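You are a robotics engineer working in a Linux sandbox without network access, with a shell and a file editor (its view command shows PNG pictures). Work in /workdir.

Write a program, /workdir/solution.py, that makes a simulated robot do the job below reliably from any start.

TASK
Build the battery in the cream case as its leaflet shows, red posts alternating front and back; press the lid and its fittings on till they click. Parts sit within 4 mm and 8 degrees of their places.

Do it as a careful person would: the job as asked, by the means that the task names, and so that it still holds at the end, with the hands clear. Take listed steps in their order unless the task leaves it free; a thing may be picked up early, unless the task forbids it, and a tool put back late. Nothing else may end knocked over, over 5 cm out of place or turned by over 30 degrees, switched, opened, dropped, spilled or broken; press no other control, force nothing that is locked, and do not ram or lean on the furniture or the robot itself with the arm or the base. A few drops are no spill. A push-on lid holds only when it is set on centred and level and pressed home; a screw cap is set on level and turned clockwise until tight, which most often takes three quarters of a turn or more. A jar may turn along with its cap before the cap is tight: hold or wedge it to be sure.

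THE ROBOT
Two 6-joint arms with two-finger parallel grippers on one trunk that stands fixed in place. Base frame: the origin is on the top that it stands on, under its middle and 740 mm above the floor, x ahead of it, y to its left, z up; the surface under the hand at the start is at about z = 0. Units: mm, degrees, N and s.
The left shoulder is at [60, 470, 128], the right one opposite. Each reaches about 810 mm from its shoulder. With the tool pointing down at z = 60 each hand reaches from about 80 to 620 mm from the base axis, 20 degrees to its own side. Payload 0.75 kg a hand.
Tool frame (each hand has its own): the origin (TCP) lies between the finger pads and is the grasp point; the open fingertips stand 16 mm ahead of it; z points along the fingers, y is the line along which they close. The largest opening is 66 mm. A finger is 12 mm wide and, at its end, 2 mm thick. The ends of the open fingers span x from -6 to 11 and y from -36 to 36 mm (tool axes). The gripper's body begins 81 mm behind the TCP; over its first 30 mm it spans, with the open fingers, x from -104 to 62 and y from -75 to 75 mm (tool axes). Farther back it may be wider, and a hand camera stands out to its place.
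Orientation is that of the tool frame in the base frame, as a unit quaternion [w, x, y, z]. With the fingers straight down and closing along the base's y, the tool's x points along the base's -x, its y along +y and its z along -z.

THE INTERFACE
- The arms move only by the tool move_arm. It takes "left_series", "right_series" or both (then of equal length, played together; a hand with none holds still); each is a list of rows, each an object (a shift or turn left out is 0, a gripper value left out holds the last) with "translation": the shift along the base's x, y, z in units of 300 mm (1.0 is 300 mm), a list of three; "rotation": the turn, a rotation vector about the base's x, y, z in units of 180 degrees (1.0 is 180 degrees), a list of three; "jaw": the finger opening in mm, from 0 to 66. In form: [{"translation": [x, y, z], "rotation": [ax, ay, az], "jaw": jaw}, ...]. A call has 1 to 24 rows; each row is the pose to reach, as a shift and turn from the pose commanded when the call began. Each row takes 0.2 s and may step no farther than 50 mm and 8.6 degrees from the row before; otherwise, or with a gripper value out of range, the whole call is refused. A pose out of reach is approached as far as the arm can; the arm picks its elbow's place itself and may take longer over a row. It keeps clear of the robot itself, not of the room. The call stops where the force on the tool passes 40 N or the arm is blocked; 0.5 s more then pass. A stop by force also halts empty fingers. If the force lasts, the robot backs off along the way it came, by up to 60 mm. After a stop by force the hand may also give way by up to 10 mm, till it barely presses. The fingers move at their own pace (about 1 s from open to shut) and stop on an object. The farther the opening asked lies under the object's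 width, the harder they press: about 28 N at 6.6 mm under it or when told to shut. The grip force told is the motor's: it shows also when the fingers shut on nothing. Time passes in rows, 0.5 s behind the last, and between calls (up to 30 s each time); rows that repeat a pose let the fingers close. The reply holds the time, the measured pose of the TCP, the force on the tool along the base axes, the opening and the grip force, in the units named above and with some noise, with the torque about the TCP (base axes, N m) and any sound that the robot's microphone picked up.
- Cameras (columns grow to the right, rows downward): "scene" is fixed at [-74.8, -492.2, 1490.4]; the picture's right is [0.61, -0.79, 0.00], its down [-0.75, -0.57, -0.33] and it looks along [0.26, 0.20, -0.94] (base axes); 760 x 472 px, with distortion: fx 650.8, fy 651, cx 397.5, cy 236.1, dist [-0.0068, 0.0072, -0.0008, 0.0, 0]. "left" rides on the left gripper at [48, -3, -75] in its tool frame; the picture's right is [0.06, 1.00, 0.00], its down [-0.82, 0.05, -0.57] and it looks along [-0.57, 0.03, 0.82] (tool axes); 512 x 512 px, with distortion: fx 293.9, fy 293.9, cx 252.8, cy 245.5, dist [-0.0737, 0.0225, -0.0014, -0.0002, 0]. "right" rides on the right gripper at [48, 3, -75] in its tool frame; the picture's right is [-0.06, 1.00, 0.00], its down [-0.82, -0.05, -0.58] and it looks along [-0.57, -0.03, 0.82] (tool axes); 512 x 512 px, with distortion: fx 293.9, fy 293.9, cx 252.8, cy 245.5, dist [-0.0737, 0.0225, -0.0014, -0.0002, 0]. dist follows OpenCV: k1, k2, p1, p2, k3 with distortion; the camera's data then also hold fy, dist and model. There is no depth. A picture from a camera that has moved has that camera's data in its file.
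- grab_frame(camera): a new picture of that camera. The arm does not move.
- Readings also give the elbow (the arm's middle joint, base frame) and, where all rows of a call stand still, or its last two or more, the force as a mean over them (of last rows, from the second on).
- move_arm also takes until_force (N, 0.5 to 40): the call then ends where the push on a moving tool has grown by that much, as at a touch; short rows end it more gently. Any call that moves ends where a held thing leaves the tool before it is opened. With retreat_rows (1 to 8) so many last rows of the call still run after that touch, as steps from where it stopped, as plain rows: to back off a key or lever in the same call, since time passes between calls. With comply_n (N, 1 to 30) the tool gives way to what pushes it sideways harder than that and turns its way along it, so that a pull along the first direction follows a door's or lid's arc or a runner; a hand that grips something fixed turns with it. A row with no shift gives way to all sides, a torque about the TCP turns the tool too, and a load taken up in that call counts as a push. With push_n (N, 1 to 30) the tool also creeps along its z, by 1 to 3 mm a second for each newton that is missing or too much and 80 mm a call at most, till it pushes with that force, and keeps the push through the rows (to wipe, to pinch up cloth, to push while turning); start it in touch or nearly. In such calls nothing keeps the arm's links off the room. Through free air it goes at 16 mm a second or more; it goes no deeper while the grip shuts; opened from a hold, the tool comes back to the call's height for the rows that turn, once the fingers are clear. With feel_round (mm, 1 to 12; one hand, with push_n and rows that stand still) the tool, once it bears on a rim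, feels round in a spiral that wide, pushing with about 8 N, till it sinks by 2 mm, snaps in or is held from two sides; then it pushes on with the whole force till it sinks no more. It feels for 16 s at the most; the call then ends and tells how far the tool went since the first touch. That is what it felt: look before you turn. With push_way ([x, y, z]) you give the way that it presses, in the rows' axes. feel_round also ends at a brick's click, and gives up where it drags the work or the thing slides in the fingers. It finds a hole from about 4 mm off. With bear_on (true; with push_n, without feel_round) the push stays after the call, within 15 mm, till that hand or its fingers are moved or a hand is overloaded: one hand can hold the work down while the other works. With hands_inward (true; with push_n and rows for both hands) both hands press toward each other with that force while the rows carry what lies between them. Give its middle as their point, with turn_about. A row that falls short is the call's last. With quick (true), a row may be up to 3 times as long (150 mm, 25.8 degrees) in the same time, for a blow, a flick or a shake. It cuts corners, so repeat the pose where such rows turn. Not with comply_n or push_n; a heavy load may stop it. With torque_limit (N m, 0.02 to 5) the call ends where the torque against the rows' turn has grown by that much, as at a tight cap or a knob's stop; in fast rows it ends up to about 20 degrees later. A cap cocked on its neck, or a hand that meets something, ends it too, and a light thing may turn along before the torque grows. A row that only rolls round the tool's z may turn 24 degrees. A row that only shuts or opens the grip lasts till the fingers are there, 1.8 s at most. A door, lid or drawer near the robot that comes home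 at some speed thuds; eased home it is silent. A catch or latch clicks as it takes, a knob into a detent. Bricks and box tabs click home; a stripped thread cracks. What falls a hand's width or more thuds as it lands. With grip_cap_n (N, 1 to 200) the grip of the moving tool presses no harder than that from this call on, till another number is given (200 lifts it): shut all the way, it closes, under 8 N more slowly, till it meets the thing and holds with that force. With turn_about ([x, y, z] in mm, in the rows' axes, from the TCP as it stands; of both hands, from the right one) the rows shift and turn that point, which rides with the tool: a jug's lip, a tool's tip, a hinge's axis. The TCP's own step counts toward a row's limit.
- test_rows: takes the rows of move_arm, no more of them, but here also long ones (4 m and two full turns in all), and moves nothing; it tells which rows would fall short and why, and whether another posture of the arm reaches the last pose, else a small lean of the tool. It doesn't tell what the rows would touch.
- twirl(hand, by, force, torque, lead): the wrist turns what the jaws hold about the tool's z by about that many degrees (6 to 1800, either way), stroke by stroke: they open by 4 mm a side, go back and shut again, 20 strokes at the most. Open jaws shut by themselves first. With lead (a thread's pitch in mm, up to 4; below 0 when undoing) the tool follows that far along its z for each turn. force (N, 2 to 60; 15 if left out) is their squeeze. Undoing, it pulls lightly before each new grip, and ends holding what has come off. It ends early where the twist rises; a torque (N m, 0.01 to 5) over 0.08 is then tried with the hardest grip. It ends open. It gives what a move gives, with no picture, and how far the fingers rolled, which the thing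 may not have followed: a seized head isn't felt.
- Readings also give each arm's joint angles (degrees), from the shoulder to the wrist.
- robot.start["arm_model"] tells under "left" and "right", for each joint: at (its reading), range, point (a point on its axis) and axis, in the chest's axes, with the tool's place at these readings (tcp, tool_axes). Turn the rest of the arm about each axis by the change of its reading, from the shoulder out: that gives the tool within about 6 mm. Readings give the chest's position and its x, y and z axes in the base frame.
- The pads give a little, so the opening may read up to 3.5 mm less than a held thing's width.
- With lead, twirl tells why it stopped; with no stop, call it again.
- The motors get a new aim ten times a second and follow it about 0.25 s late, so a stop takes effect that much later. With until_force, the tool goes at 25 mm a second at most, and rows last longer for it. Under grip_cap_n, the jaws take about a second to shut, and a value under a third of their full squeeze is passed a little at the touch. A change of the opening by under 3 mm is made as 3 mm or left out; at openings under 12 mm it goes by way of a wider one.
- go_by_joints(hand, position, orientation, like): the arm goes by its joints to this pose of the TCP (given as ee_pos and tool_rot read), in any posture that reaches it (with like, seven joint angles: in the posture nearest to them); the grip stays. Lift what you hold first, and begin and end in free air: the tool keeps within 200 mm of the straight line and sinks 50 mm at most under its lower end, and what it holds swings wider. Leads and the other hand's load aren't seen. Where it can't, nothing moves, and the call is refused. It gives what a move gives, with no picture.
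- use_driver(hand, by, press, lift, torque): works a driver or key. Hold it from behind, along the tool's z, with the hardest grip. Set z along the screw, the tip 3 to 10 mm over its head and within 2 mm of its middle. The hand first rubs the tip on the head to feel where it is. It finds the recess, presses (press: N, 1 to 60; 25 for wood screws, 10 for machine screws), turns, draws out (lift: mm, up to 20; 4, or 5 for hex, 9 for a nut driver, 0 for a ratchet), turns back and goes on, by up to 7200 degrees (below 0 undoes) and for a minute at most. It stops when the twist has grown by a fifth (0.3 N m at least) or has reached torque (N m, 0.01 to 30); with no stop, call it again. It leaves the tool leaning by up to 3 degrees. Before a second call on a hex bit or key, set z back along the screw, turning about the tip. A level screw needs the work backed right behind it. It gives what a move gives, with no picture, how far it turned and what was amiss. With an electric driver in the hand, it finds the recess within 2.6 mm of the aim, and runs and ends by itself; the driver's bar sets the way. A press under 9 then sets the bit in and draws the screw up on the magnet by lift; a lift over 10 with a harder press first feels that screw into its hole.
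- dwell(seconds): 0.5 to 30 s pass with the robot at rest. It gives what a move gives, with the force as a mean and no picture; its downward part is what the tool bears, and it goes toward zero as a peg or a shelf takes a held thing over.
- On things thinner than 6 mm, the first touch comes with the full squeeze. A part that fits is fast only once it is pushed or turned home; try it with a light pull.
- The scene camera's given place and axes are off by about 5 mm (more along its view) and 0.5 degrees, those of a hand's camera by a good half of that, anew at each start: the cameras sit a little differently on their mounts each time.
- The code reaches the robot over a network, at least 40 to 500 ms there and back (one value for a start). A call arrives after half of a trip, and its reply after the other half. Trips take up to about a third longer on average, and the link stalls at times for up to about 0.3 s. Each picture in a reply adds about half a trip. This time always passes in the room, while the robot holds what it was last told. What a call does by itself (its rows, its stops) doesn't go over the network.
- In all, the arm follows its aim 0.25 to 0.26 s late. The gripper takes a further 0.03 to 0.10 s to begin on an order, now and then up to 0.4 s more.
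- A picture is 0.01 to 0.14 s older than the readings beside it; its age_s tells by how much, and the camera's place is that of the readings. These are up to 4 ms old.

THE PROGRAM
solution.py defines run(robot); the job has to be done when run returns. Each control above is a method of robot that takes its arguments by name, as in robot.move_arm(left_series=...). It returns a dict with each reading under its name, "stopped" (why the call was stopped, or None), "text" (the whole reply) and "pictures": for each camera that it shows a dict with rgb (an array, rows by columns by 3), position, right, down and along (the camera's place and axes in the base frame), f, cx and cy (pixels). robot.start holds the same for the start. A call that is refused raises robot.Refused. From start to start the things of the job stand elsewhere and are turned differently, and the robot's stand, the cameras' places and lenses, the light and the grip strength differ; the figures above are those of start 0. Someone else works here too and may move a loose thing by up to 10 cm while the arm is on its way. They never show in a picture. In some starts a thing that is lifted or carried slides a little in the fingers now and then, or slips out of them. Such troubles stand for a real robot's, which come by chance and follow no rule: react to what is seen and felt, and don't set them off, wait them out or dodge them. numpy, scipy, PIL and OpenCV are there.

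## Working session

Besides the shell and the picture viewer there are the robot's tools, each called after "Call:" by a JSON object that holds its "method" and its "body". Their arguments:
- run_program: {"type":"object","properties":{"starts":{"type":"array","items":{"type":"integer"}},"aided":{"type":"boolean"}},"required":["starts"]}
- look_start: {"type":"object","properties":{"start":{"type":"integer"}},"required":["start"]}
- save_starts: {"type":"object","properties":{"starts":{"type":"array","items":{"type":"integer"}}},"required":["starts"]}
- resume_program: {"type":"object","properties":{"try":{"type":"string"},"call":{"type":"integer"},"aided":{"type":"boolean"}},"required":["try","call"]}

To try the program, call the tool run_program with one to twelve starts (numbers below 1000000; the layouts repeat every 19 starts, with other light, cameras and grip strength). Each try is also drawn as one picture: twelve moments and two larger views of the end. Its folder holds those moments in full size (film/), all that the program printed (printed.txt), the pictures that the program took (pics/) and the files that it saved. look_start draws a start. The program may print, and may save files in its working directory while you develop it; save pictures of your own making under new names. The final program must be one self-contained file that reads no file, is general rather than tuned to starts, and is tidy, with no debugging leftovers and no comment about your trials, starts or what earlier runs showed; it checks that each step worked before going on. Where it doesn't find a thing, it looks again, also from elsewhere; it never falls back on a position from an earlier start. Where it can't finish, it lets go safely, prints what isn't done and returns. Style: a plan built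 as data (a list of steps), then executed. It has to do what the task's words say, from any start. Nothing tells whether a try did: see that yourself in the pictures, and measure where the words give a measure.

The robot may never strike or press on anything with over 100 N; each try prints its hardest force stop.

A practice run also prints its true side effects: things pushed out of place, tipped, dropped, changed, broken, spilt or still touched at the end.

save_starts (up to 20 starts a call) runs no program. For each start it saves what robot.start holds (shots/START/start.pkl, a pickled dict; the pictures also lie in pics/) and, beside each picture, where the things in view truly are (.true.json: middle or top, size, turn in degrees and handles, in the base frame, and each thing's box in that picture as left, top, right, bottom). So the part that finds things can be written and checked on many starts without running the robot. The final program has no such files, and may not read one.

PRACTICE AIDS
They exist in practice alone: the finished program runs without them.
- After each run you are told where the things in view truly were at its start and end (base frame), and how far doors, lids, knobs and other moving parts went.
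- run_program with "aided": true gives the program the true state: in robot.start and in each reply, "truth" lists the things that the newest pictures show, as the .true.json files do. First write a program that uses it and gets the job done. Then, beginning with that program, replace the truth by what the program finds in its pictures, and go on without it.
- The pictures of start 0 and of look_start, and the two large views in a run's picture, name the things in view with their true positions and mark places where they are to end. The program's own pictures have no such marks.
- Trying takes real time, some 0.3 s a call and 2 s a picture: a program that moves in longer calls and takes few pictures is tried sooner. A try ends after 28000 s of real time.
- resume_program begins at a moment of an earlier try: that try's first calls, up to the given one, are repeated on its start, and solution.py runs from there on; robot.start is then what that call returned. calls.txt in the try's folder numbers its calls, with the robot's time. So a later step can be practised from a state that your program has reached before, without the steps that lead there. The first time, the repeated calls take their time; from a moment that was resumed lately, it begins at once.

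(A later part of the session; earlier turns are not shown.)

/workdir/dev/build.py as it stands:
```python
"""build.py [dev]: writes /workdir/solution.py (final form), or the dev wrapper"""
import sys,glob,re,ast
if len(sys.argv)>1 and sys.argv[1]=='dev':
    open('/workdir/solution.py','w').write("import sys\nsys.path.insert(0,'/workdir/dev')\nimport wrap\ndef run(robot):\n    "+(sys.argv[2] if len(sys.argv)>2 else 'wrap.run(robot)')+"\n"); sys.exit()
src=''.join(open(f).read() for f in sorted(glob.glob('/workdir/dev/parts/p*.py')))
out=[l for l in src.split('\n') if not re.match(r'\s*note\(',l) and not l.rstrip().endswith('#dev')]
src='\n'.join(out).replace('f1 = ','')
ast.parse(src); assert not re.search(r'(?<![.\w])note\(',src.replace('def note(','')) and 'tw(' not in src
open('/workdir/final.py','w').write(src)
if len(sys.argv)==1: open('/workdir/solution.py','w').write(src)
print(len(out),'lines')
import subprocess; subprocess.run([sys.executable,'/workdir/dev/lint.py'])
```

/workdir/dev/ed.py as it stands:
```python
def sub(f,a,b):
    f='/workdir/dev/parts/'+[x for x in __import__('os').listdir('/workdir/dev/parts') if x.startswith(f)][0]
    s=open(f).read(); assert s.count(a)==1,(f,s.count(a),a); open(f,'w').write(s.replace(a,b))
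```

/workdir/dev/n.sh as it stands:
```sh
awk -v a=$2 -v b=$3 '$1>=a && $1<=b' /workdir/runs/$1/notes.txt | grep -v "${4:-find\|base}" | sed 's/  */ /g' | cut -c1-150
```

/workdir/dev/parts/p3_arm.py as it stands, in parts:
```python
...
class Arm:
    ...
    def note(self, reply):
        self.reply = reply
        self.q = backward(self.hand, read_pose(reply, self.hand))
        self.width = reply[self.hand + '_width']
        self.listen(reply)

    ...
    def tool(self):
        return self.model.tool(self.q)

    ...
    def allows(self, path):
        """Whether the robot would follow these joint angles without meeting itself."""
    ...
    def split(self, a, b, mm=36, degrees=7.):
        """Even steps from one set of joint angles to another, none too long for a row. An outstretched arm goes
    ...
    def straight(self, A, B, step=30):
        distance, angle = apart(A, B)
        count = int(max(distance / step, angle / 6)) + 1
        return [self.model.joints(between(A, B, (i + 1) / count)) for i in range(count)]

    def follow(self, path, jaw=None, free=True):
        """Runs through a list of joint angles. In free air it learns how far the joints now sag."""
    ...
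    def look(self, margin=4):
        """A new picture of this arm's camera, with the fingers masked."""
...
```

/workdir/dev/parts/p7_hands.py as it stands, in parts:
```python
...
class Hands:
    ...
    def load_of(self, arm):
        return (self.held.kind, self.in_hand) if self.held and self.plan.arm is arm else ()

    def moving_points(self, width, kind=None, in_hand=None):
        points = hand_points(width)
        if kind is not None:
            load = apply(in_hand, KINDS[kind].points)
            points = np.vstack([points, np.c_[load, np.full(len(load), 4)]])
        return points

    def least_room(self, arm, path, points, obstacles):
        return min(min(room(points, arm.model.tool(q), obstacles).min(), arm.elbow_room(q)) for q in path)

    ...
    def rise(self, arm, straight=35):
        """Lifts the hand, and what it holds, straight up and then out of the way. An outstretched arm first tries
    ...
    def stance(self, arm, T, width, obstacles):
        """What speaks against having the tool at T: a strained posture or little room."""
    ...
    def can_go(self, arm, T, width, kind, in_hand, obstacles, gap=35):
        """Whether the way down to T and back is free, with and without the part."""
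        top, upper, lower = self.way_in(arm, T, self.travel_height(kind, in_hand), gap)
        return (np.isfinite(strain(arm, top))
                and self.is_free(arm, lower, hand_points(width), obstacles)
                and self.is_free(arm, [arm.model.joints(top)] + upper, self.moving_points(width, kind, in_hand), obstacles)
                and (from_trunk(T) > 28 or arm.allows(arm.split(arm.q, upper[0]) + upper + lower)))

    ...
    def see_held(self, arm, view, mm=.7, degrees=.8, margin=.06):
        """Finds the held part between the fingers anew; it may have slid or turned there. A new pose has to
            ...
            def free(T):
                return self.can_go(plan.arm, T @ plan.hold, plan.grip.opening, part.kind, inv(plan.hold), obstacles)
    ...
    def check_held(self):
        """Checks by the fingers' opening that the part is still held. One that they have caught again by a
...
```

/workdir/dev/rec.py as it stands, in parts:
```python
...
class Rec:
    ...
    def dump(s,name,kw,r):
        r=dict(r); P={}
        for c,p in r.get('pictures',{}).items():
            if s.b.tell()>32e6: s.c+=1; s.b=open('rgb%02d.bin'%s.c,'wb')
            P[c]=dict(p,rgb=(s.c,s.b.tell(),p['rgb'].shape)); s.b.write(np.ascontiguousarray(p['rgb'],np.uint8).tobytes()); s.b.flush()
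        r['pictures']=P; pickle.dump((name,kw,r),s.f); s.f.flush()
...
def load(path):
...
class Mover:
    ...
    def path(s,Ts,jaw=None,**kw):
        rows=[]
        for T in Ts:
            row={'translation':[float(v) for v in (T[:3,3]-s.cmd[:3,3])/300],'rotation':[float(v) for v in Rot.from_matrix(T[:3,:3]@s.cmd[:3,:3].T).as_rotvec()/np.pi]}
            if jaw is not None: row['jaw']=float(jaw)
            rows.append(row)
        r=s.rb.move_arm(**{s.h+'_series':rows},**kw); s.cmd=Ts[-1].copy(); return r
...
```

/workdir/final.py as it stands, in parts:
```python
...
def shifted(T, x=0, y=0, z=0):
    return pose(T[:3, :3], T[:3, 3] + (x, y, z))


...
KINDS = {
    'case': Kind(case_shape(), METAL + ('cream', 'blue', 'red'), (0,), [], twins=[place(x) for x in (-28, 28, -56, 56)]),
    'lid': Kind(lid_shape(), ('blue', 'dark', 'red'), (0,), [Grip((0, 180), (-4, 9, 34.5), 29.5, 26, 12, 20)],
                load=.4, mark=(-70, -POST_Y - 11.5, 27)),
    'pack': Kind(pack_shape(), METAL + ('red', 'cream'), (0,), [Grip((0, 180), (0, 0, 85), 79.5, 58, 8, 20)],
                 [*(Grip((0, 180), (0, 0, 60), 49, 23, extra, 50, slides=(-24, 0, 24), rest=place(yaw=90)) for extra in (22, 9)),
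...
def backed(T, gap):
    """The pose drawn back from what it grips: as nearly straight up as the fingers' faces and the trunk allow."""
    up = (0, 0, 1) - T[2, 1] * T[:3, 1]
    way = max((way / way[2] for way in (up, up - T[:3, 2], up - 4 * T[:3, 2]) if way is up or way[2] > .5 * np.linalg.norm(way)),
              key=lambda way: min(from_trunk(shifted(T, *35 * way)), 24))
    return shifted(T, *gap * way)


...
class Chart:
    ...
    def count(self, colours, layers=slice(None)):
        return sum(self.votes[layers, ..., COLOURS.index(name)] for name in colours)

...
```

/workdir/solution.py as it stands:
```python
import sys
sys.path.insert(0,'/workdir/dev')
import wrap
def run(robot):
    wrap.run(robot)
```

```bash
cd /workdir/dev; cat > u1.py <<'E'
from rec import load
import glob,sys,numpy as np,re,os,pickle
out=[]
for r in sorted(glob.glob('/workdir/runs/0[3-9]*')):
    if not os.path.exists(r+'/log.pkl') or not os.path.exists(r+'/notes.txt'): continue
    try: L=load(r+'/log.pkl')
    except Exception as e: continue
    N=[l.split() for l in open(r+'/notes.txt')]; N=[w for w in N if len(w)>2 and w[0].isdigit()]
    if not N: continue
    off=int(N[0][0]) if N[0][2]=='STEP' else 0
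    for w in N:
        if w[2]=='TROUBLE' and 'slipped' in w:
            i=int(w[0])-off; kind=w[w.index('slipped')-1]
            if i>=len(L): continue
            j=max(k for k in range(i+1) if L[k][0]=='move_arm'); h='left' if 'left_series' in L[j][1] else 'right'
            real=any('left the tool' in (L[k][2].get('text') or '') for k in range(i-2,i+1))
            thuds=sum(str(L[k][2].get('heard')).count('thud') for k in range(i-3,min(i+6,len(L))))
            p=np.array(L[j][2][h+'_ee_pos'])
            before=[t['centre'] for k in range(0,i-8) for t in (L[k][2].get('truth') or []) if kind in t['name'] and 'centre' in t] if kind!='pack' else []
            B=np.unique(np.round(before),axis=0) if before else np.zeros((1,3))
            after=[t['centre'] for k in range(i+2,min(i+60,len(L))) for t in (L[k][2].get('truth') or []) if kind in t['name'] and 'centre' in t and np.linalg.norm(B-t['centre'],axis=1).min()>2.5]
            out.append((r.split('/')[-1],kind,real,p,thuds,np.array(after[0]) if after else None))
pickle.dump(out,open('u1.pkl','wb'))
for o in sorted(out,key=lambda o:(o[1],o[3][2])):
    if o[1]!='pack': print(o[0],o[1],'R' if o[2] else '-',o[3].round().astype(int),o[4],None if o[5] is None else int(np.hypot(*(o[5]-o[3])[:2])))
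E
python3 u1.py | awk '{printf "%s | ", $0} NR%3==0{print ""}' | sed 's/_start/_/g; s/  */ /g' | cut -c1-200
```

```text
043_77 cap - [ 329 -227 138] 0 None | 047_109 cap - [ 442 -482 141] 0 None | 046_111 cap - [ 376 -429 143] 0 None | 
047_119 cap - [ 486 -415 146] 0 None | 047_116 cap - [ 151 -127 148] 0 None | 047_117 cap - [ 148 -143 148] 0 None | 
043_64 cap - [ 368 -502 154] 0 None | 046_107 cap - [ 227 -280 155] 0 None | 043_62 cap - [ 450 -400 158] 0 None | 
046_114 cap - [ 416 -416 158] 0 None | 047_116 cap - [ 322 -478 162] 0 None | 047_111 cap - [ 346 -522 163] 0 None | 
043_66 cap - [ 406 -367 165] 0 None | 043_62 cap - [ 237 -229 166] 0 None | 043_71 cap - [ 431 -509 166] 0 None | 
046_113 cap - [ 355 -508 167] 0 None | 046_111 cap - [ 360 -480 169] 0 None | 047_113 cap - [ 344 -490 169] 1 None | 
047_117 cap - [ 272 -249 171] 0 None | 047_113 cap - [205 -76 176] 0 None | 046_117 cap - [ 297 -290 177] 1 None | 
047_107 cap - [ 233 -272 180] 0 None | 046_116 cap - [ 153 -156 184] 1 None | 043_71 cap - [ 326 -229 184] 0 None | 
047_115 cap - [ 422 -542 185] 1 None | 043_69 cap - [ 220 -302 187] 0 None | 043_67 cap - [ 318 -476 190] 1 None | 
043_87 cap - [ 385 -490 191] 1 None | 043_76 cap R [ 421 -376 194] 1 None | 043_76 cap R [ 421 -376 194] 1 None | 
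043_76 cap - [ 425 -442 195] 1 None | 047_114 cap - [ 413 -611 196] 1 None | 046_119 cap - [ 260 -267 196] 1 None | 
043_76 cap - [ 395 -623 197] 1 None | 047_115 cap - [ 411 -215 197] 1 None | 043_87 cap - [ 473 -465 199] 1 126 | 
043_77 cap - [ 402 -535 199] 1 None | 046_113 cap - [209 -94 201] 1 None | 047_109 cap - [ 325 -240 201] 1 None | 
043_64 cap - [ 264 -370 201] 1 None | 046_117 cap - [ 122 -126 205] 1 None | 043_66 cap - [424 -13 207] 0 None | 
047_107 cap - [ 293 -468 208] 1 None | 046_109 cap - [ 462 -506 209] 1 None | 043_69 cap - [ 287 -457 210] 1 None | 
046_119 cap - [ 467 -426 210] 1 None | 046_115 cap - [ 359 -537 213] 1 None | 046_107 cap - [ 269 -439 214] 1 None | 
047_111 cap - [ 399 -442 216] 1 None | 046_112 cap - [ 279 -527 217] 1 None | 047_114 cap - [ 400 -414 218] 1 None | 
043_67 cap - [ 367 -349 219] 1 None | 046_112 eye - [ 52 -251 140] 0 None | 046_117 eye - [ 268 -376 146] 0 None | 
047_119 eye - [ 403 -508 147] 0 None | 043_76 eye - [ 364 -337 151] 0 None | 047_111 eye - [ 306 -532 151] 0 None | 
046_114 eye - [ 352 -323 163] 0 None | 047_115 eye - [ 274 -470 167] 0 69 | 046_119 eye - [ 396 -498 176] 1 None | 
043_64 eye - [ 284 -467 177] 1 None | 046_113 eye - [ 288 -374 178] 1 None | 047_114 eye - [ 359 -320 182] 1 None | 
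046_115 eye - [ 276 -468 182] 0 42 | 043_77 eye - [ 295 -473 185] 0 None | 047_117 eye - [ 262 -369 187] 0 None | 
043_62 eye - [ 380 -476 191] 1 None | 046_116 eye - [ 526 -395 197] 1 None | 046_111 eye - [ 302 -557 197] 1 None | 
043_67 eye - [ 469 -465 198] 1 None | 046_109 eye - [ 361 -361 202] 1 None | 047_116 eye - [ 491 -391 206] 1 None | 
047_107 eye - [ 365 -394 212] 1 None | 043_71 eye - [ 335 -383 214] 1 None | 043_87 eye - [ 476 -250 218] 1 142 | 
047_113 eye - [ 288 -366 218] 1 None | 047_109 eye - [ 355 -359 218] 1 None | 043_69 eye - [ 382 -418 220] 1 None | 
046_107 eye - [ 399 -414 221] 1 None | 037_39 lid R [ 428 -106 127] 0 4 | 046_119 lid R [ 384 -104 132] 0 30 | 
053_139 lid - [ 465 -126 169] 0 13 | 043_87 lid - [ 436 -113 176] 0 6 | 043_64 lid - [ 446 -133 188] 0 21 | 
053_144 lid - [ 420 -105 188] 0 26 | 043_67 lid - [ 410 -108 201] 0 30 | 053_150 lid - [ 458 -202 201] 1 19 | 
043_62 lid - [ 356 -109 206] 0 24 | 043_71 lid - [ 439 -135 214] 1 31 | 053_143 lid - [ 409 -113 214] 1 45 | 
053_141 lid - [444 -97 216] 1 14 | 053_140 lid - [ 436 -152 216] 1 48 | 043_69 lid - [ 435 -191 218] 1 41 | 
043_77 lid - [ 424 -139 220] 1 35 | 043_66 lid - [ 382 -128 226] 1 21 | 053_146 lid - [ 425 -218 230] 1 31 | 
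043_76 lid - [ 435 -194 232] 1 10 | 043_71 link R [ 450 -395 85] 0 149 | 037_41 link R [ 372 -388 88] 0 26 | 
048_122 link R [ 369 -396 88] 0 5 | 056_181 link R [ 326 -300 90] 0 7 | 056_179 link R [ 384 -230 92] 0 6 | 
046_119 link R [ 215 -281 94] 0 47 | 056_182 link R [ 531 -313 100] 0 38 | 037_41 link R [ 68 -78 103] 0 3 | 
030_22 link R [ 318 -240 108] 0 4 | 043_71 link R [ 443 -246 119] 0 5 | 055_169 link R [ 212 -240 124] 0 None | 
045_108 link R [ 199 -229 129] 0 10 | 053_146 link - [ 269 -412 130] 0 29 | 047_117 link R [ 75 -288 133] 0 33 | 
040_43 link R [ 293 -323 133] 0 9 | 046_109 link R [ 339 -448 134] 0 6 | 046_109 link - [ 356 -409 136] 0 49 | 
046_112 link - [ 206 -221 136] 0 20 | 046_117 link - [ 363 -305 140] 0 None | 046_116 link - [ 304 -337 142] 0 20 | 
051_136 link R [ 66 -78 143] 0 None | 046_119 link - [ 245 -293 143] 0 None | 030_22 link R [ 350 -294 146] 0 5 | 
047_119 link R [ 324 -313 146] 0 12 | 046_111 link - [ 212 -304 146] 0 21 | 046_119 link - [ 160 -256 146] 0 None | 
046_112 link R [ 163 -136 146] 0 26 | 060_192 link R [ 361 -302 153] 0 23 | 047_107 link R [ 115 -168 154] 0 46 | 
042_91 link R [ 409 -435 157] 0 31 | 046_115 link - [ 300 -393 158] 0 46 | 046_111 link - [ 277 -503 159] 0 None | 
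053_144 link - [ 299 -391 166] 0 42 | 043_71 link R [ 369 -288 167] 0 None | 046_107 link - [ 88 -148 169] 0 108 | 
053_139 link - [ 352 -316 169] 0 16 | 053_150 link - [ 240 -341 171] 1 13 | 046_113 link - [ 398 -408 172] 0 26 | 
046_114 link R [ 322 -571 173] 0 12 | 046_114 link - [ 311 -425 174] 0 19 | 045_108 link R [ 376 -374 179] 0 None | 
046_107 link R [ 73 -176 182] 1 4 | 046_117 link - [ 128 -211 183] 1 26 | 047_109 link - [ 294 -180 183] 1 230 | 
047_107 link R [ 333 -293 184] 1 56 | 047_107 link - [ 305 -163 185] 1 130 | 046_115 link - [ 355 -453 185] 1 61 | 
047_113 link - [ 274 -151 186] 1 None | 047_116 link - [ 297 -122 187] 1 None | 053_141 link - [ 310 -491 187] 1 43 | 
046_112 link - [ 218 -332 193] 1 31 | 053_143 link - [ 282 -247 194] 1 None | 046_116 link - [ 191 -209 197] 1 31 | 
046_107 link - [ 288 -324 203] 1 94 | 046_113 link - [ 317 -261 210] 1 175 | 046_109 link - [ 292 -429 211] 1 51 | 
046_114 link - [ 101 -202 213] 1 33 | 053_140 link - [ 351 -363 217] 1 87 | 047_119 link - [ 206 -197 236] 1 57 | 
049_122 pillar R [ 103 -159 98] 0 5 | 037_40 pillar R [ 368 -248 100] 0 3 | 040_63 pillar R [ 223 -476 111] 0 28 | 
042_91 pillar R [316 -99 112] 0 5 | 053_141 pillar R [ 77 -135 116] 0 22 | 049_130 pillar R [ 292 -412 148] 0 26 | 
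046_119 pillar - [ 418 -287 153] 0 21 | 053_150 pillar - [ 246 -366 154] 0 29 | 053_146 pillar - [ 284 -529 155] 0 142 | 
045_103 pillar R [224 -12 162] 0 53 | 048_137 pillar R [ 220 -342 163] 0 18 | 046_112 pillar - [ 278 -351 166] 0 53 | 
046_107 pillar - [ 462 -357 166] 0 21 | 046_109 pillar - [ 369 -113 167] 0 26 | 046_116 pillar - [ 287 -275 169] 0 27 | 
051_136 pillar R [ 360 -498 169] 0 20 | 046_117 pillar - [ 351 -506 174] 0 34 | 046_115 pillar - [ 55 -180 178] 0 31 | 
046_114 pillar - [ 536 -446 183] 0 16 | 046_113 pillar - [ 211 -222 183] 0 150 | 053_140 pillar - [ 316 -415 184] 0 145 | 
046_117 pillar - [ 273 -312 185] 1 59 | 060_191 pillar R [ 54 -169 196] 5 698 | 046_114 pillar - [ 264 -422 199] 1 29 | 
047_116 pillar - [ 336 -149 200] 1 88 | 047_119 pillar - [ 206 -132 203] 0 87 | 047_107 pillar - [ 272 -165 204] 1 40 | 
047_113 pillar - [ 312 -211 205] 1 33 | 046_113 pillar - [ 416 -345 207] 1 33 | 053_139 pillar - [ 290 -471 208] 1 18 | 
046_115 pillar - [ 304 -509 210] 1 37 | 047_109 pillar - [ 282 -128 210] 1 69 | 047_112 pillar - [ 342 -308 214] 1 99 | 
046_109 pillar - [ 258 -388 215] 1 13 | 053_143 pillar - [ 169 -196 215] 1 49 | 046_112 pillar - [ 524 -446 216] 1 63 | 
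053_144 pillar - [ 185 -239 217] 1 33 | 036_53 pillar R [ 284 -264 220] 0 20 | 046_111 pillar - [ 298 -429 224] 1 6 | 
046_107 pillar - [ 200 -208 228] 1 40 | 046_116 pillar - [ 389 -232 228] 1 33 | 046_111 pillar - [ 290 -546 230] 1 48 | 
053_141 pillar - [231 -30 233] 1 50 | 046_119 pillar - [ 358 -332 234] 1 81 | 047_114 pillar - [ 270 -116 263] 0 31 | 
047_117 pillar - [ 252 -154 270] 0 130 | 043_62 strip - [ 285 -453 143] 0 275 | 043_71 strip - [ 242 -297 145] 0 21 | 
043_77 strip - [ 216 -214 146] 0 4 | 043_87 strip - [ 159 -170 147] 0 14 | 046_109 strip - [ 239 -251 148] 0 166 | 
053_146 strip - [ 231 -326 148] 0 63 | 053_150 strip - [ 286 -481 152] 0 101 | 046_107 strip - [ 128 -236 156] 0 57 | 
043_77 strip - [ -6 -253 157] 0 66 | 043_64 strip - [ 567 -326 163] 0 None | 043_69 strip - [ 288 -478 163] 0 273 | 
053_144 strip - [ 272 -326 164] 0 52 | 046_111 strip - [ 159 -272 165] 0 226 | 043_69 strip - [ 133 -256 171] 0 24 | 
046_115 strip - [ 20 -212 171] 0 67 | 046_116 strip - [ 316 -209 173] 0 32 | 046_114 strip - [ 280 -542 175] 0 202 | 
043_66 strip - [ 153 -222 180] 0 136 | 043_87 strip - [ 252 -330 181] 0 24 | 043_66 strip - [ 282 -247 182] 0 17 | 
043_76 strip - [ 241 -343 185] 1 72 | 046_112 strip - [ 280 -459 186] 0 48 | 046_119 strip - [ 258 -449 193] 1 290 | 
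043_64 strip - [ 153 -121 197] 1 41 | 046_113 strip - [ 43 -166 200] 1 None | 043_67 strip - [ 256 -376 204] 1 192 | 
053_140 strip - [ 188 -116 204] 1 21 | 043_67 strip - [ 437 -263 214] 1 44 | 053_139 strip - [ 387 -488 219] 1 464 | 
043_76 strip - [ 247 -578 220] 1 234 | 046_117 strip - [ 452 -405 222] 1 21 | 043_62 strip - [ 464 -271 224] 0 17 | 
053_143 strip - [ 283 -366 224] 1 168 | 053_141 strip - [ -34 -175 227] 1 32 | 
```

```bash
cd /workdir/dev; ./n.sh 060_start189 545 590 | cut -c1-200 | grep -v "find link 0.[0-4]"; cat parts/p8*
```

```text
 546 735 inspect 0.79 77 0.00 [-1.08 0.82 -0.7 -0.06 -0.04 0.1 ]
 546 735 STEP 9 link from cell 2 to 3 cpu 52
 546 735 direct [ 140.61 -119.91 0.18 -0.07 0.24 133.77] 0.0 180
 549 737 confirm link 0.82 103 0.82 103 [ 0.23 -0.01 -0.13 0. -0.06 -0.56]
 551 740 otherwise link 0.44 203 0.28 184 90
 551 740 confirm link 0.44 203 0.03 100 [-0.01 -0.02 -0.13 0. -0.05 0.1 ]
 551 740 TROUBLE link from cell 2 to 3 the link is not where it was
 564 756 direct [ 536.76 -404.69 0.03 0.1 0.08 31.52] 0.0 180
 564 756 travel -5.0712533437787215 t_width: 65.8
 564 756 TROUBLE link from cell 2 to 3 no free way for the right arm
 564 756 direct [ 125.47 -172.23 -0.16 0.08 -0.07 140.64] 0.1 180
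 567 763 otherwise link 0.75 122 0.43 112 90
 567 763 confirm link 0.75 122 0.75 122 [ 0.25 -0.04 -0.11 -0.05 0.03 0.2 ]
 569 765 otherwise link 0.71 204 0.39 224 90
 569 765 confirm link 0.71 204 0.76 100 [ 0.17 0.06 0.08 -0.04 -0.01 -0.17]
 574 769 otherwise link 0.58 107 0.27 37 90
 574 769 confirm link 0.58 107 0.57 107 [ 0.34 -0.08 -0.15 0.01 -0.04 -0.12]
 577 773 held 0.69 -> 0.76 [ 0.33 -0.15 -0.43 -0.46 -0.54 -0.04]
 581 778 see 0.73 [-0.28 -0.23 8.32 -0.1 -0.26 0.15]
 583 781 see 0.79 [-0.83 -0.06 1.67 0.53 0.3 0.02]
 585 783 see 0.82 [-1.02 -0.5 2.81 0.37 0.23 0.03]
 587 786 see 0.79 [ 0.65 0.28 7.26 0.02 -0.47 0.2 ]
 588 788 sunk 3.8 [-2.4, -3.2, -0.4]
 590 789 lowered 0.82 [ 0.52 -0.34 -0.51 -0.03 -0. -0.03] [2.7, 4.8, 1.0] None


# ---------------------------------------------------------------- looking round

SIGHT = np.array([-np.sin(.19), 0, np.cos(.19)])  # in the tool's frame, the middle of the view past the fingers


class Scout(Hands):
    """Finds the case, calibrates the arms on it and finds the loose parts."""

    def __init__(self, bench):
        super().__init__(bench)
        self.mats, self.rounds = {}, 0

    def viewpoint(self, arm, point, distance, R):
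        """The tool's pose, with the axes R, from which its camera has a point in the clear; None where it is unsafe."""
        T = pose(R, point - R @ (distance * SIGHT + arm.model.eye[:3, 3]))
        if strain(arm, T) < 1.2 and apply(T, OPEN_HAND[:, :3])[:, 2].min() > self.bench.ceiling() + 4:
            if room(OPEN_HAND, T, self.bench.fixtures).min() > 19:
                return T
        return None

    def looks(self, arm, poses):
        """A picture from each of these poses to which there is a free way."""
        for T in poses:
            try:
                self.travel(arm, T, 66)
            except Trouble:
                self.rise(arm)
            else:
                yield arm.look()

    def survey_poses(self, arm, near=None):
        """Poses that show an arm's half of the bench, or what is near a point, in rows that fan out from its
        shoulder. The rows lie otherwise in each round."""
        poses, azimuths = [], range(-18, 110, 20) if arm.hand == 'right' else range(-30, -100, -22)
        for i, azimuth in enumerate(np.array(azimuths) + (7 * self.rounds + 10) % 20 - 10):
            for radius, lean in ((215, -24), (290, -6), (375, 2), (450, 14), (520, 28))[::(-1) ** i]:
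                x, y, _ = SHOULDER[arm.hand] + rz(np.radians(azimuth)) @ (radius, 0, 0)
                T = pose(pointing(azimuth, lean), (x, y, max(self.bench.ceiling() + 20, 225)))
                if strain(arm, T) < 2 and room(OPEN_HAND, T, self.bench.fixtures).min() > 19:
                    if near is None or np.linalg.norm((apply(T, (0, 0, 200)) - near)[:2]) < 210:
                        poses.append(T)
        return poses

    def seek_case(self):
        """Looks over the middle of the bench, then everywhere, till a picture shows the open case."""
        arm, case = self.bench.right, self.bench.case
        elsewhere = sorted(self.survey_poses(arm), key=lambda T: abs(T[1, 3] + 200) + abs(T[0, 3] - 230))
        for view in self.looks(arm, [pose(pointing(55, -4), (235, -215, 290))] + elsewhere):
            fit = find_case(view)
            if fit.score > .68:
                return self.bench.put(case, place(*apply(fit.T, (0, 0, 92))[:2], 0, yaw_of(fit.T)))
        raise Trouble('the case is not to be seen')

    def telling_poses(self, arm, distances, count):
        """The poses from which the case tells most about an arm's errors, in a short round."""
        options, T = [], self.bench.case.T
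        for yaw, lean, roll, distance in itertools.product(range(-165 + 11 * self.rounds % 30, 180, 30), (-18, 0, 20, 40, 55), (-22, 0, 22), distances):
            tool = self.viewpoint(arm, apply(T, (0, 0, 92)), distance, pointing(yaw, lean) @ rx(np.radians(roll)))
            if tool is not None:
                J = np.c_[arm.model.sensitivity(arm.model.joints(tool), T), -np.eye(6)[:, [0, 1, 5]]]
                options.append((tool, J, spread(.3 * (distance / 200) ** 2, .15 * distance / 200)))
        covariance, chosen = np.diag(np.r_[np.zeros(42), 25, 25, .01]), []
        covariance[:42, :42] = arm.model.covariance
        while options and len(chosen) < count:
            tool, J, noise = options.pop(int(np.argmax([np.linalg.slogdet(J @ covariance @ J.T + noise)[1] - np.linalg.slogdet(noise)[1]
                                                        for _, J, noise in options])))
            covariance = covariance - covariance @ J.T @ np.linalg.solve(J @ covariance @ J.T + noise, J @ covariance)
            chosen.append(tool)
        tour, q = [], arm.q
        while chosen:
            tour.append(chosen.pop(int(np.argmin([abs(arm.model.joints(tool) - q).max() for tool in chosen]))))
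            q = arm.model.joints(tour[-1])
        return tour

    def calibrate(self, arm, doubt, distances, count):
        """Fits an arm's errors to many views of the case, and gives those views; none where they disagree."""
        case, guess, sightings, views, agreed = self.bench.case, self.bench.case.T, {}, [], set()
        arm.model.forget()
        prior = arm.model.errors, arm.model.covariance

        def sight(view):
            view.T = arm.model.tool(view.q) @ arm.model.eye
            fit = sight_case(view, case.T)
            if fit.score < .6 or fit.count < 100:
                return agreed
            fit = refine([view], case.shape, fit.T, carried(spread(20, 10), place(z=92)), widths=(1.5, 1, 1))
            seen = inv(view.T) @ fit.T
            sightings[view] = view.q, seen, .3 * fit.covariance + carried(spread(.2, .05), inv(seen))
            case.T, misfits = arm.model.solve(prior, sightings.values(), guess, doubt)
            note('  sighting', round(fit.score, 2), misfits.round(0))
            return {view for view, misfit in zip(sightings, misfits) if misfit < 150}

        for view in self.looks(arm, self.telling_poses(arm, distances, count)):
            views.append(view)
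            agreed = sight(view)
            if len(views) > 5 and agreed.isdisjoint(views[-4:]):
                break
        for view in views:
            if view not in agreed:
                agreed = sight(view)
        if len(agreed) < max(.65 * count - self.rounds / 2, count / 2):
            arm.model.forget()
            self.rounds += 1
            return []
        return views

    def case_stayed(self):
        """Whether the case is where it was; if not, it is found anew."""
        before = self.bench.case.T
        self.seek_case()
        return min(np.linalg.norm(apply(inv(before) @ self.bench.case.T @ place(yaw=turn), (80, 0, 0)) - (80, 0, 0)) for turn in (0, 180)) < 3

    def read_label(self, views):
        """Turns the case's frame so that its label is at the front, if need be after a look at both long sides."""
        arm, case = self.bench.right, self.bench.case
        for side in (-1, 1):
            if abs(label_side(views, case.T)) < .3:
                face, outward = apply(case.T, (0, 41 * side, 55)), side * case.T[:3, 1]
                tools = [self.viewpoint(arm, face, distance, pointing(yaw, lean))
                         for yaw in range(-180, 180, 20) for lean in (-30, -15, 0, 15, 30) for distance in (250, 320)]
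                tools = sorted((T for T in tools if T is not None), key=lambda T: outward @ T[:3, :3] @ SIGHT)
                views = views + list(self.looks(arm, tools[:4:3]))
        note('label', label_side(views, case.T))
        if label_side(views, case.T) < 0:
            case.T = case.T @ place(yaw=180)

    def prepare(self):
        left, right = self.bench.left, self.bench.right
        for arm in (left, right):
            arm.anchor(HOME[arm.hand])
        views = {}
        for _ in range(4):
            if not views.get(right):
                self.seek_case()
                views[right] = self.calibrate(right, spread((30, 30, .01), (.01, .01, 15)), (190, 250), 12)
            if views[right]:
                views[left] = self.calibrate(left, spread(.05, .02), (250, 320, 400, 480), 10)
                views[left] += self.looks(left, self.survey_poses(left) if views[left] else ())
                if not self.case_stayed():
                    views[right] = views[left] = []
                if views[left]:
                    break
        else:
            raise Trouble('the arms could not be calibrated on the case')
        views = views[right] + views[left] + list(self.looks(right, self.survey_poses(right)))
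        for view in views:
            model = (left if view.hand == 'left' else right).model
            view.T = model.tool(view.q) @ model.eye
        self.mats = {hand: mat_colour([view for view in views if view.hand == hand]) for hand in SHOULDER}
        self.read_label(views)
        self.take_stock(views, True)

    def look_round(self, near=None):
        """Takes stock anew near a point, or of the whole bench."""
        self.rounds += 1
        bench, on_case = self.bench, not self.bench.case.lost and (near is None or self.bench.is_by_case(near, 60))
        arms = [bench.left] * bool(near is None or near[1] > 0) + [bench.right]
        views = [view for arm in arms for view in self.looks(arm, self.survey_poses(arm, near))]
        if on_case:
            views += self.looks(bench.right, self.telling_poses(bench.right, (220, 260, 300), 8))
        self.take_stock(views, near is None, on_case)

    def find_lost(self, wanted=KINDS):
        """Looks for what is lost: where it last was, then all over the bench. A small part may lie under
        another; it is not sought till it is wanted."""
        def sought():
            return [part for part in self.bench.missing() if part.kind in wanted or not KINDS[part.kind].small]
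        for part in sought():
            if part.lost and part.T is not None:
                self.look_round(part.T[:3, 3])
        for _ in range(2):
            if sought():
                self.look_round()

    def take_stock(self, views, whole, on_case=False):
        """Checks the loose parts that these pictures show, and looks in them for those that are lost."""
        bench, chart = self.bench, Chart(views, self.mats)
        if whole:
            bench.measure(chart)
        for part in bench.known():
            showing = chart.best_views(KINDS[part.kind], part.T, within=520)
            if part.on is None and len(showing) > 2:
                if part is bench.case:
                    bench.put(part, bench.judge(part, part.T, showing, 2)[0])
                fit = bench.fit(part, part.T, showing, 2)
                if bench.likeness(part, fit.T, showing) > .42:
                    bench.put(part, fit.T)
                elif fit.count > 140:
                    note('stock: lost', part.kind, fit.score, fit.count)
                    bench.lose(part)
        tops = [(*bench.case.middle[:2], 115 if bench.lid.on else 92)] if on_case else []
        tops += [(*lid.middle[:2], 27) for lid in bench.loose('lid') if on_case and whole and not lid.lost]
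        floors = [chart] + [Chart(views, self.mats, x - 140, x + 140, y - 140, y + 140, z) for x, y, z in tops]
        finds = [find for floor in floors for fallen in (False, True) for name in KINDS if bench.missing(name)
                 for find in self.find(floor, name, fallen)]
        for _, name, T in sorted(finds, key=lambda find: -find[0]):
            bench.claim(name, T)
        if whole:
            bench.measure(chart)
        bench.note_strays(chart)

    def find(self, chart, name, fallen):
        """Looks where the chart and the pictures' edges agree on a lost part of this kind. Plain finds are noted
        at once; doubtful ones are given with their merit, to be weighed against each other."""
        bench, kind = self.bench, KINDS[name]
        free = ~chart.covered(bench.obstacles(), 2) & (chart.floor[..., 0] > -10) & (chart.floor[..., 1] < bench.tape + 150 * (name == 'pack'))
        rests = [shifted(rest, z=lift) for rest in (kind.falls if fallen else [UPRIGHT]) for lift in ((0, 12) if chart.level else (0,))]
        options = chart.candidates(kind, rests, free)
        for filled, T in itertools.islice(options, 2 * len(bench.missing(name)) + 14 + 8 * kind.small + 16 * bool(chart.level)):
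            part, views = bench.missing(name)[0], chart.best_views(kind, T)
            if name == 'case' and T[:3, 0] @ part.T[:3, 0] < 0:
                T = T @ place(yaw=180)
            if views and not bench.is_taken(name, T):
                T, likeness = bench.judge(part, T, views, 6)
                merit = likeness + .35 * filled
                note('   find', name, round(filled, 2), round(merit - .35 * filled, 2), tw(T))
                if merit - .08 * fallen > .84 and bench.claim(name, T):
                    free &= ~chart.covered([part.solid], 2)
                    if not bench.missing(name):
                        return
                elif merit > .69:
                    yield merit - .08 * fallen, name, T
```

```bash
cd /workdir/dev; python3 - <<'E'
from ed import sub
sub('p7',"""        self.rise(arm)
        self.see_held(arm, arm.look(2), 1.2, (2, 2 if arm.load else .8, 2), 0)
""",'''        if KINDS[part.kind].small and arm.tool[0, 3] < 130:
            self.leave_edge(arm)
        self.rise(arm)
        self.see_held(arm, arm.look(2), 1.2, (2, 2 if arm.load else .8, 2), 0)

    def leave_edge(self, arm):
        """Takes the held part in from the bench's rear edge before it is lifted high, if a way is free."""
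        up, load = backed(arm.tool, 35), self.load_of(arm)
        points, obstacles = self.moving_points(arm.width, *load), self.bench.obstacles(self.held)
        for x, aside in itertools.product((175, 135), (0, -50, 50)):
            goal = shifted(up, x - up[0, 3], aside, 15)
            path = arm.straight(up, goal, 20)
            if (self.stance(arm, goal, arm.width, obstacles) < 3 and self.least_room(arm, path, points, obstacles) > 5
                    and self.can_go(arm, goal, arm.width, *load, obstacles) and arm.allows(path)):
                note('  inward', tw(up), goal[:3, 3])
                arm.follow(arm.straight(arm.tool, up, 15) + path)
                return self.check_held()
        note('  not inward', tw(up))
''')
E
cp -r parts parts_v60; python3 build.py dev
```

```text
(no output)
```

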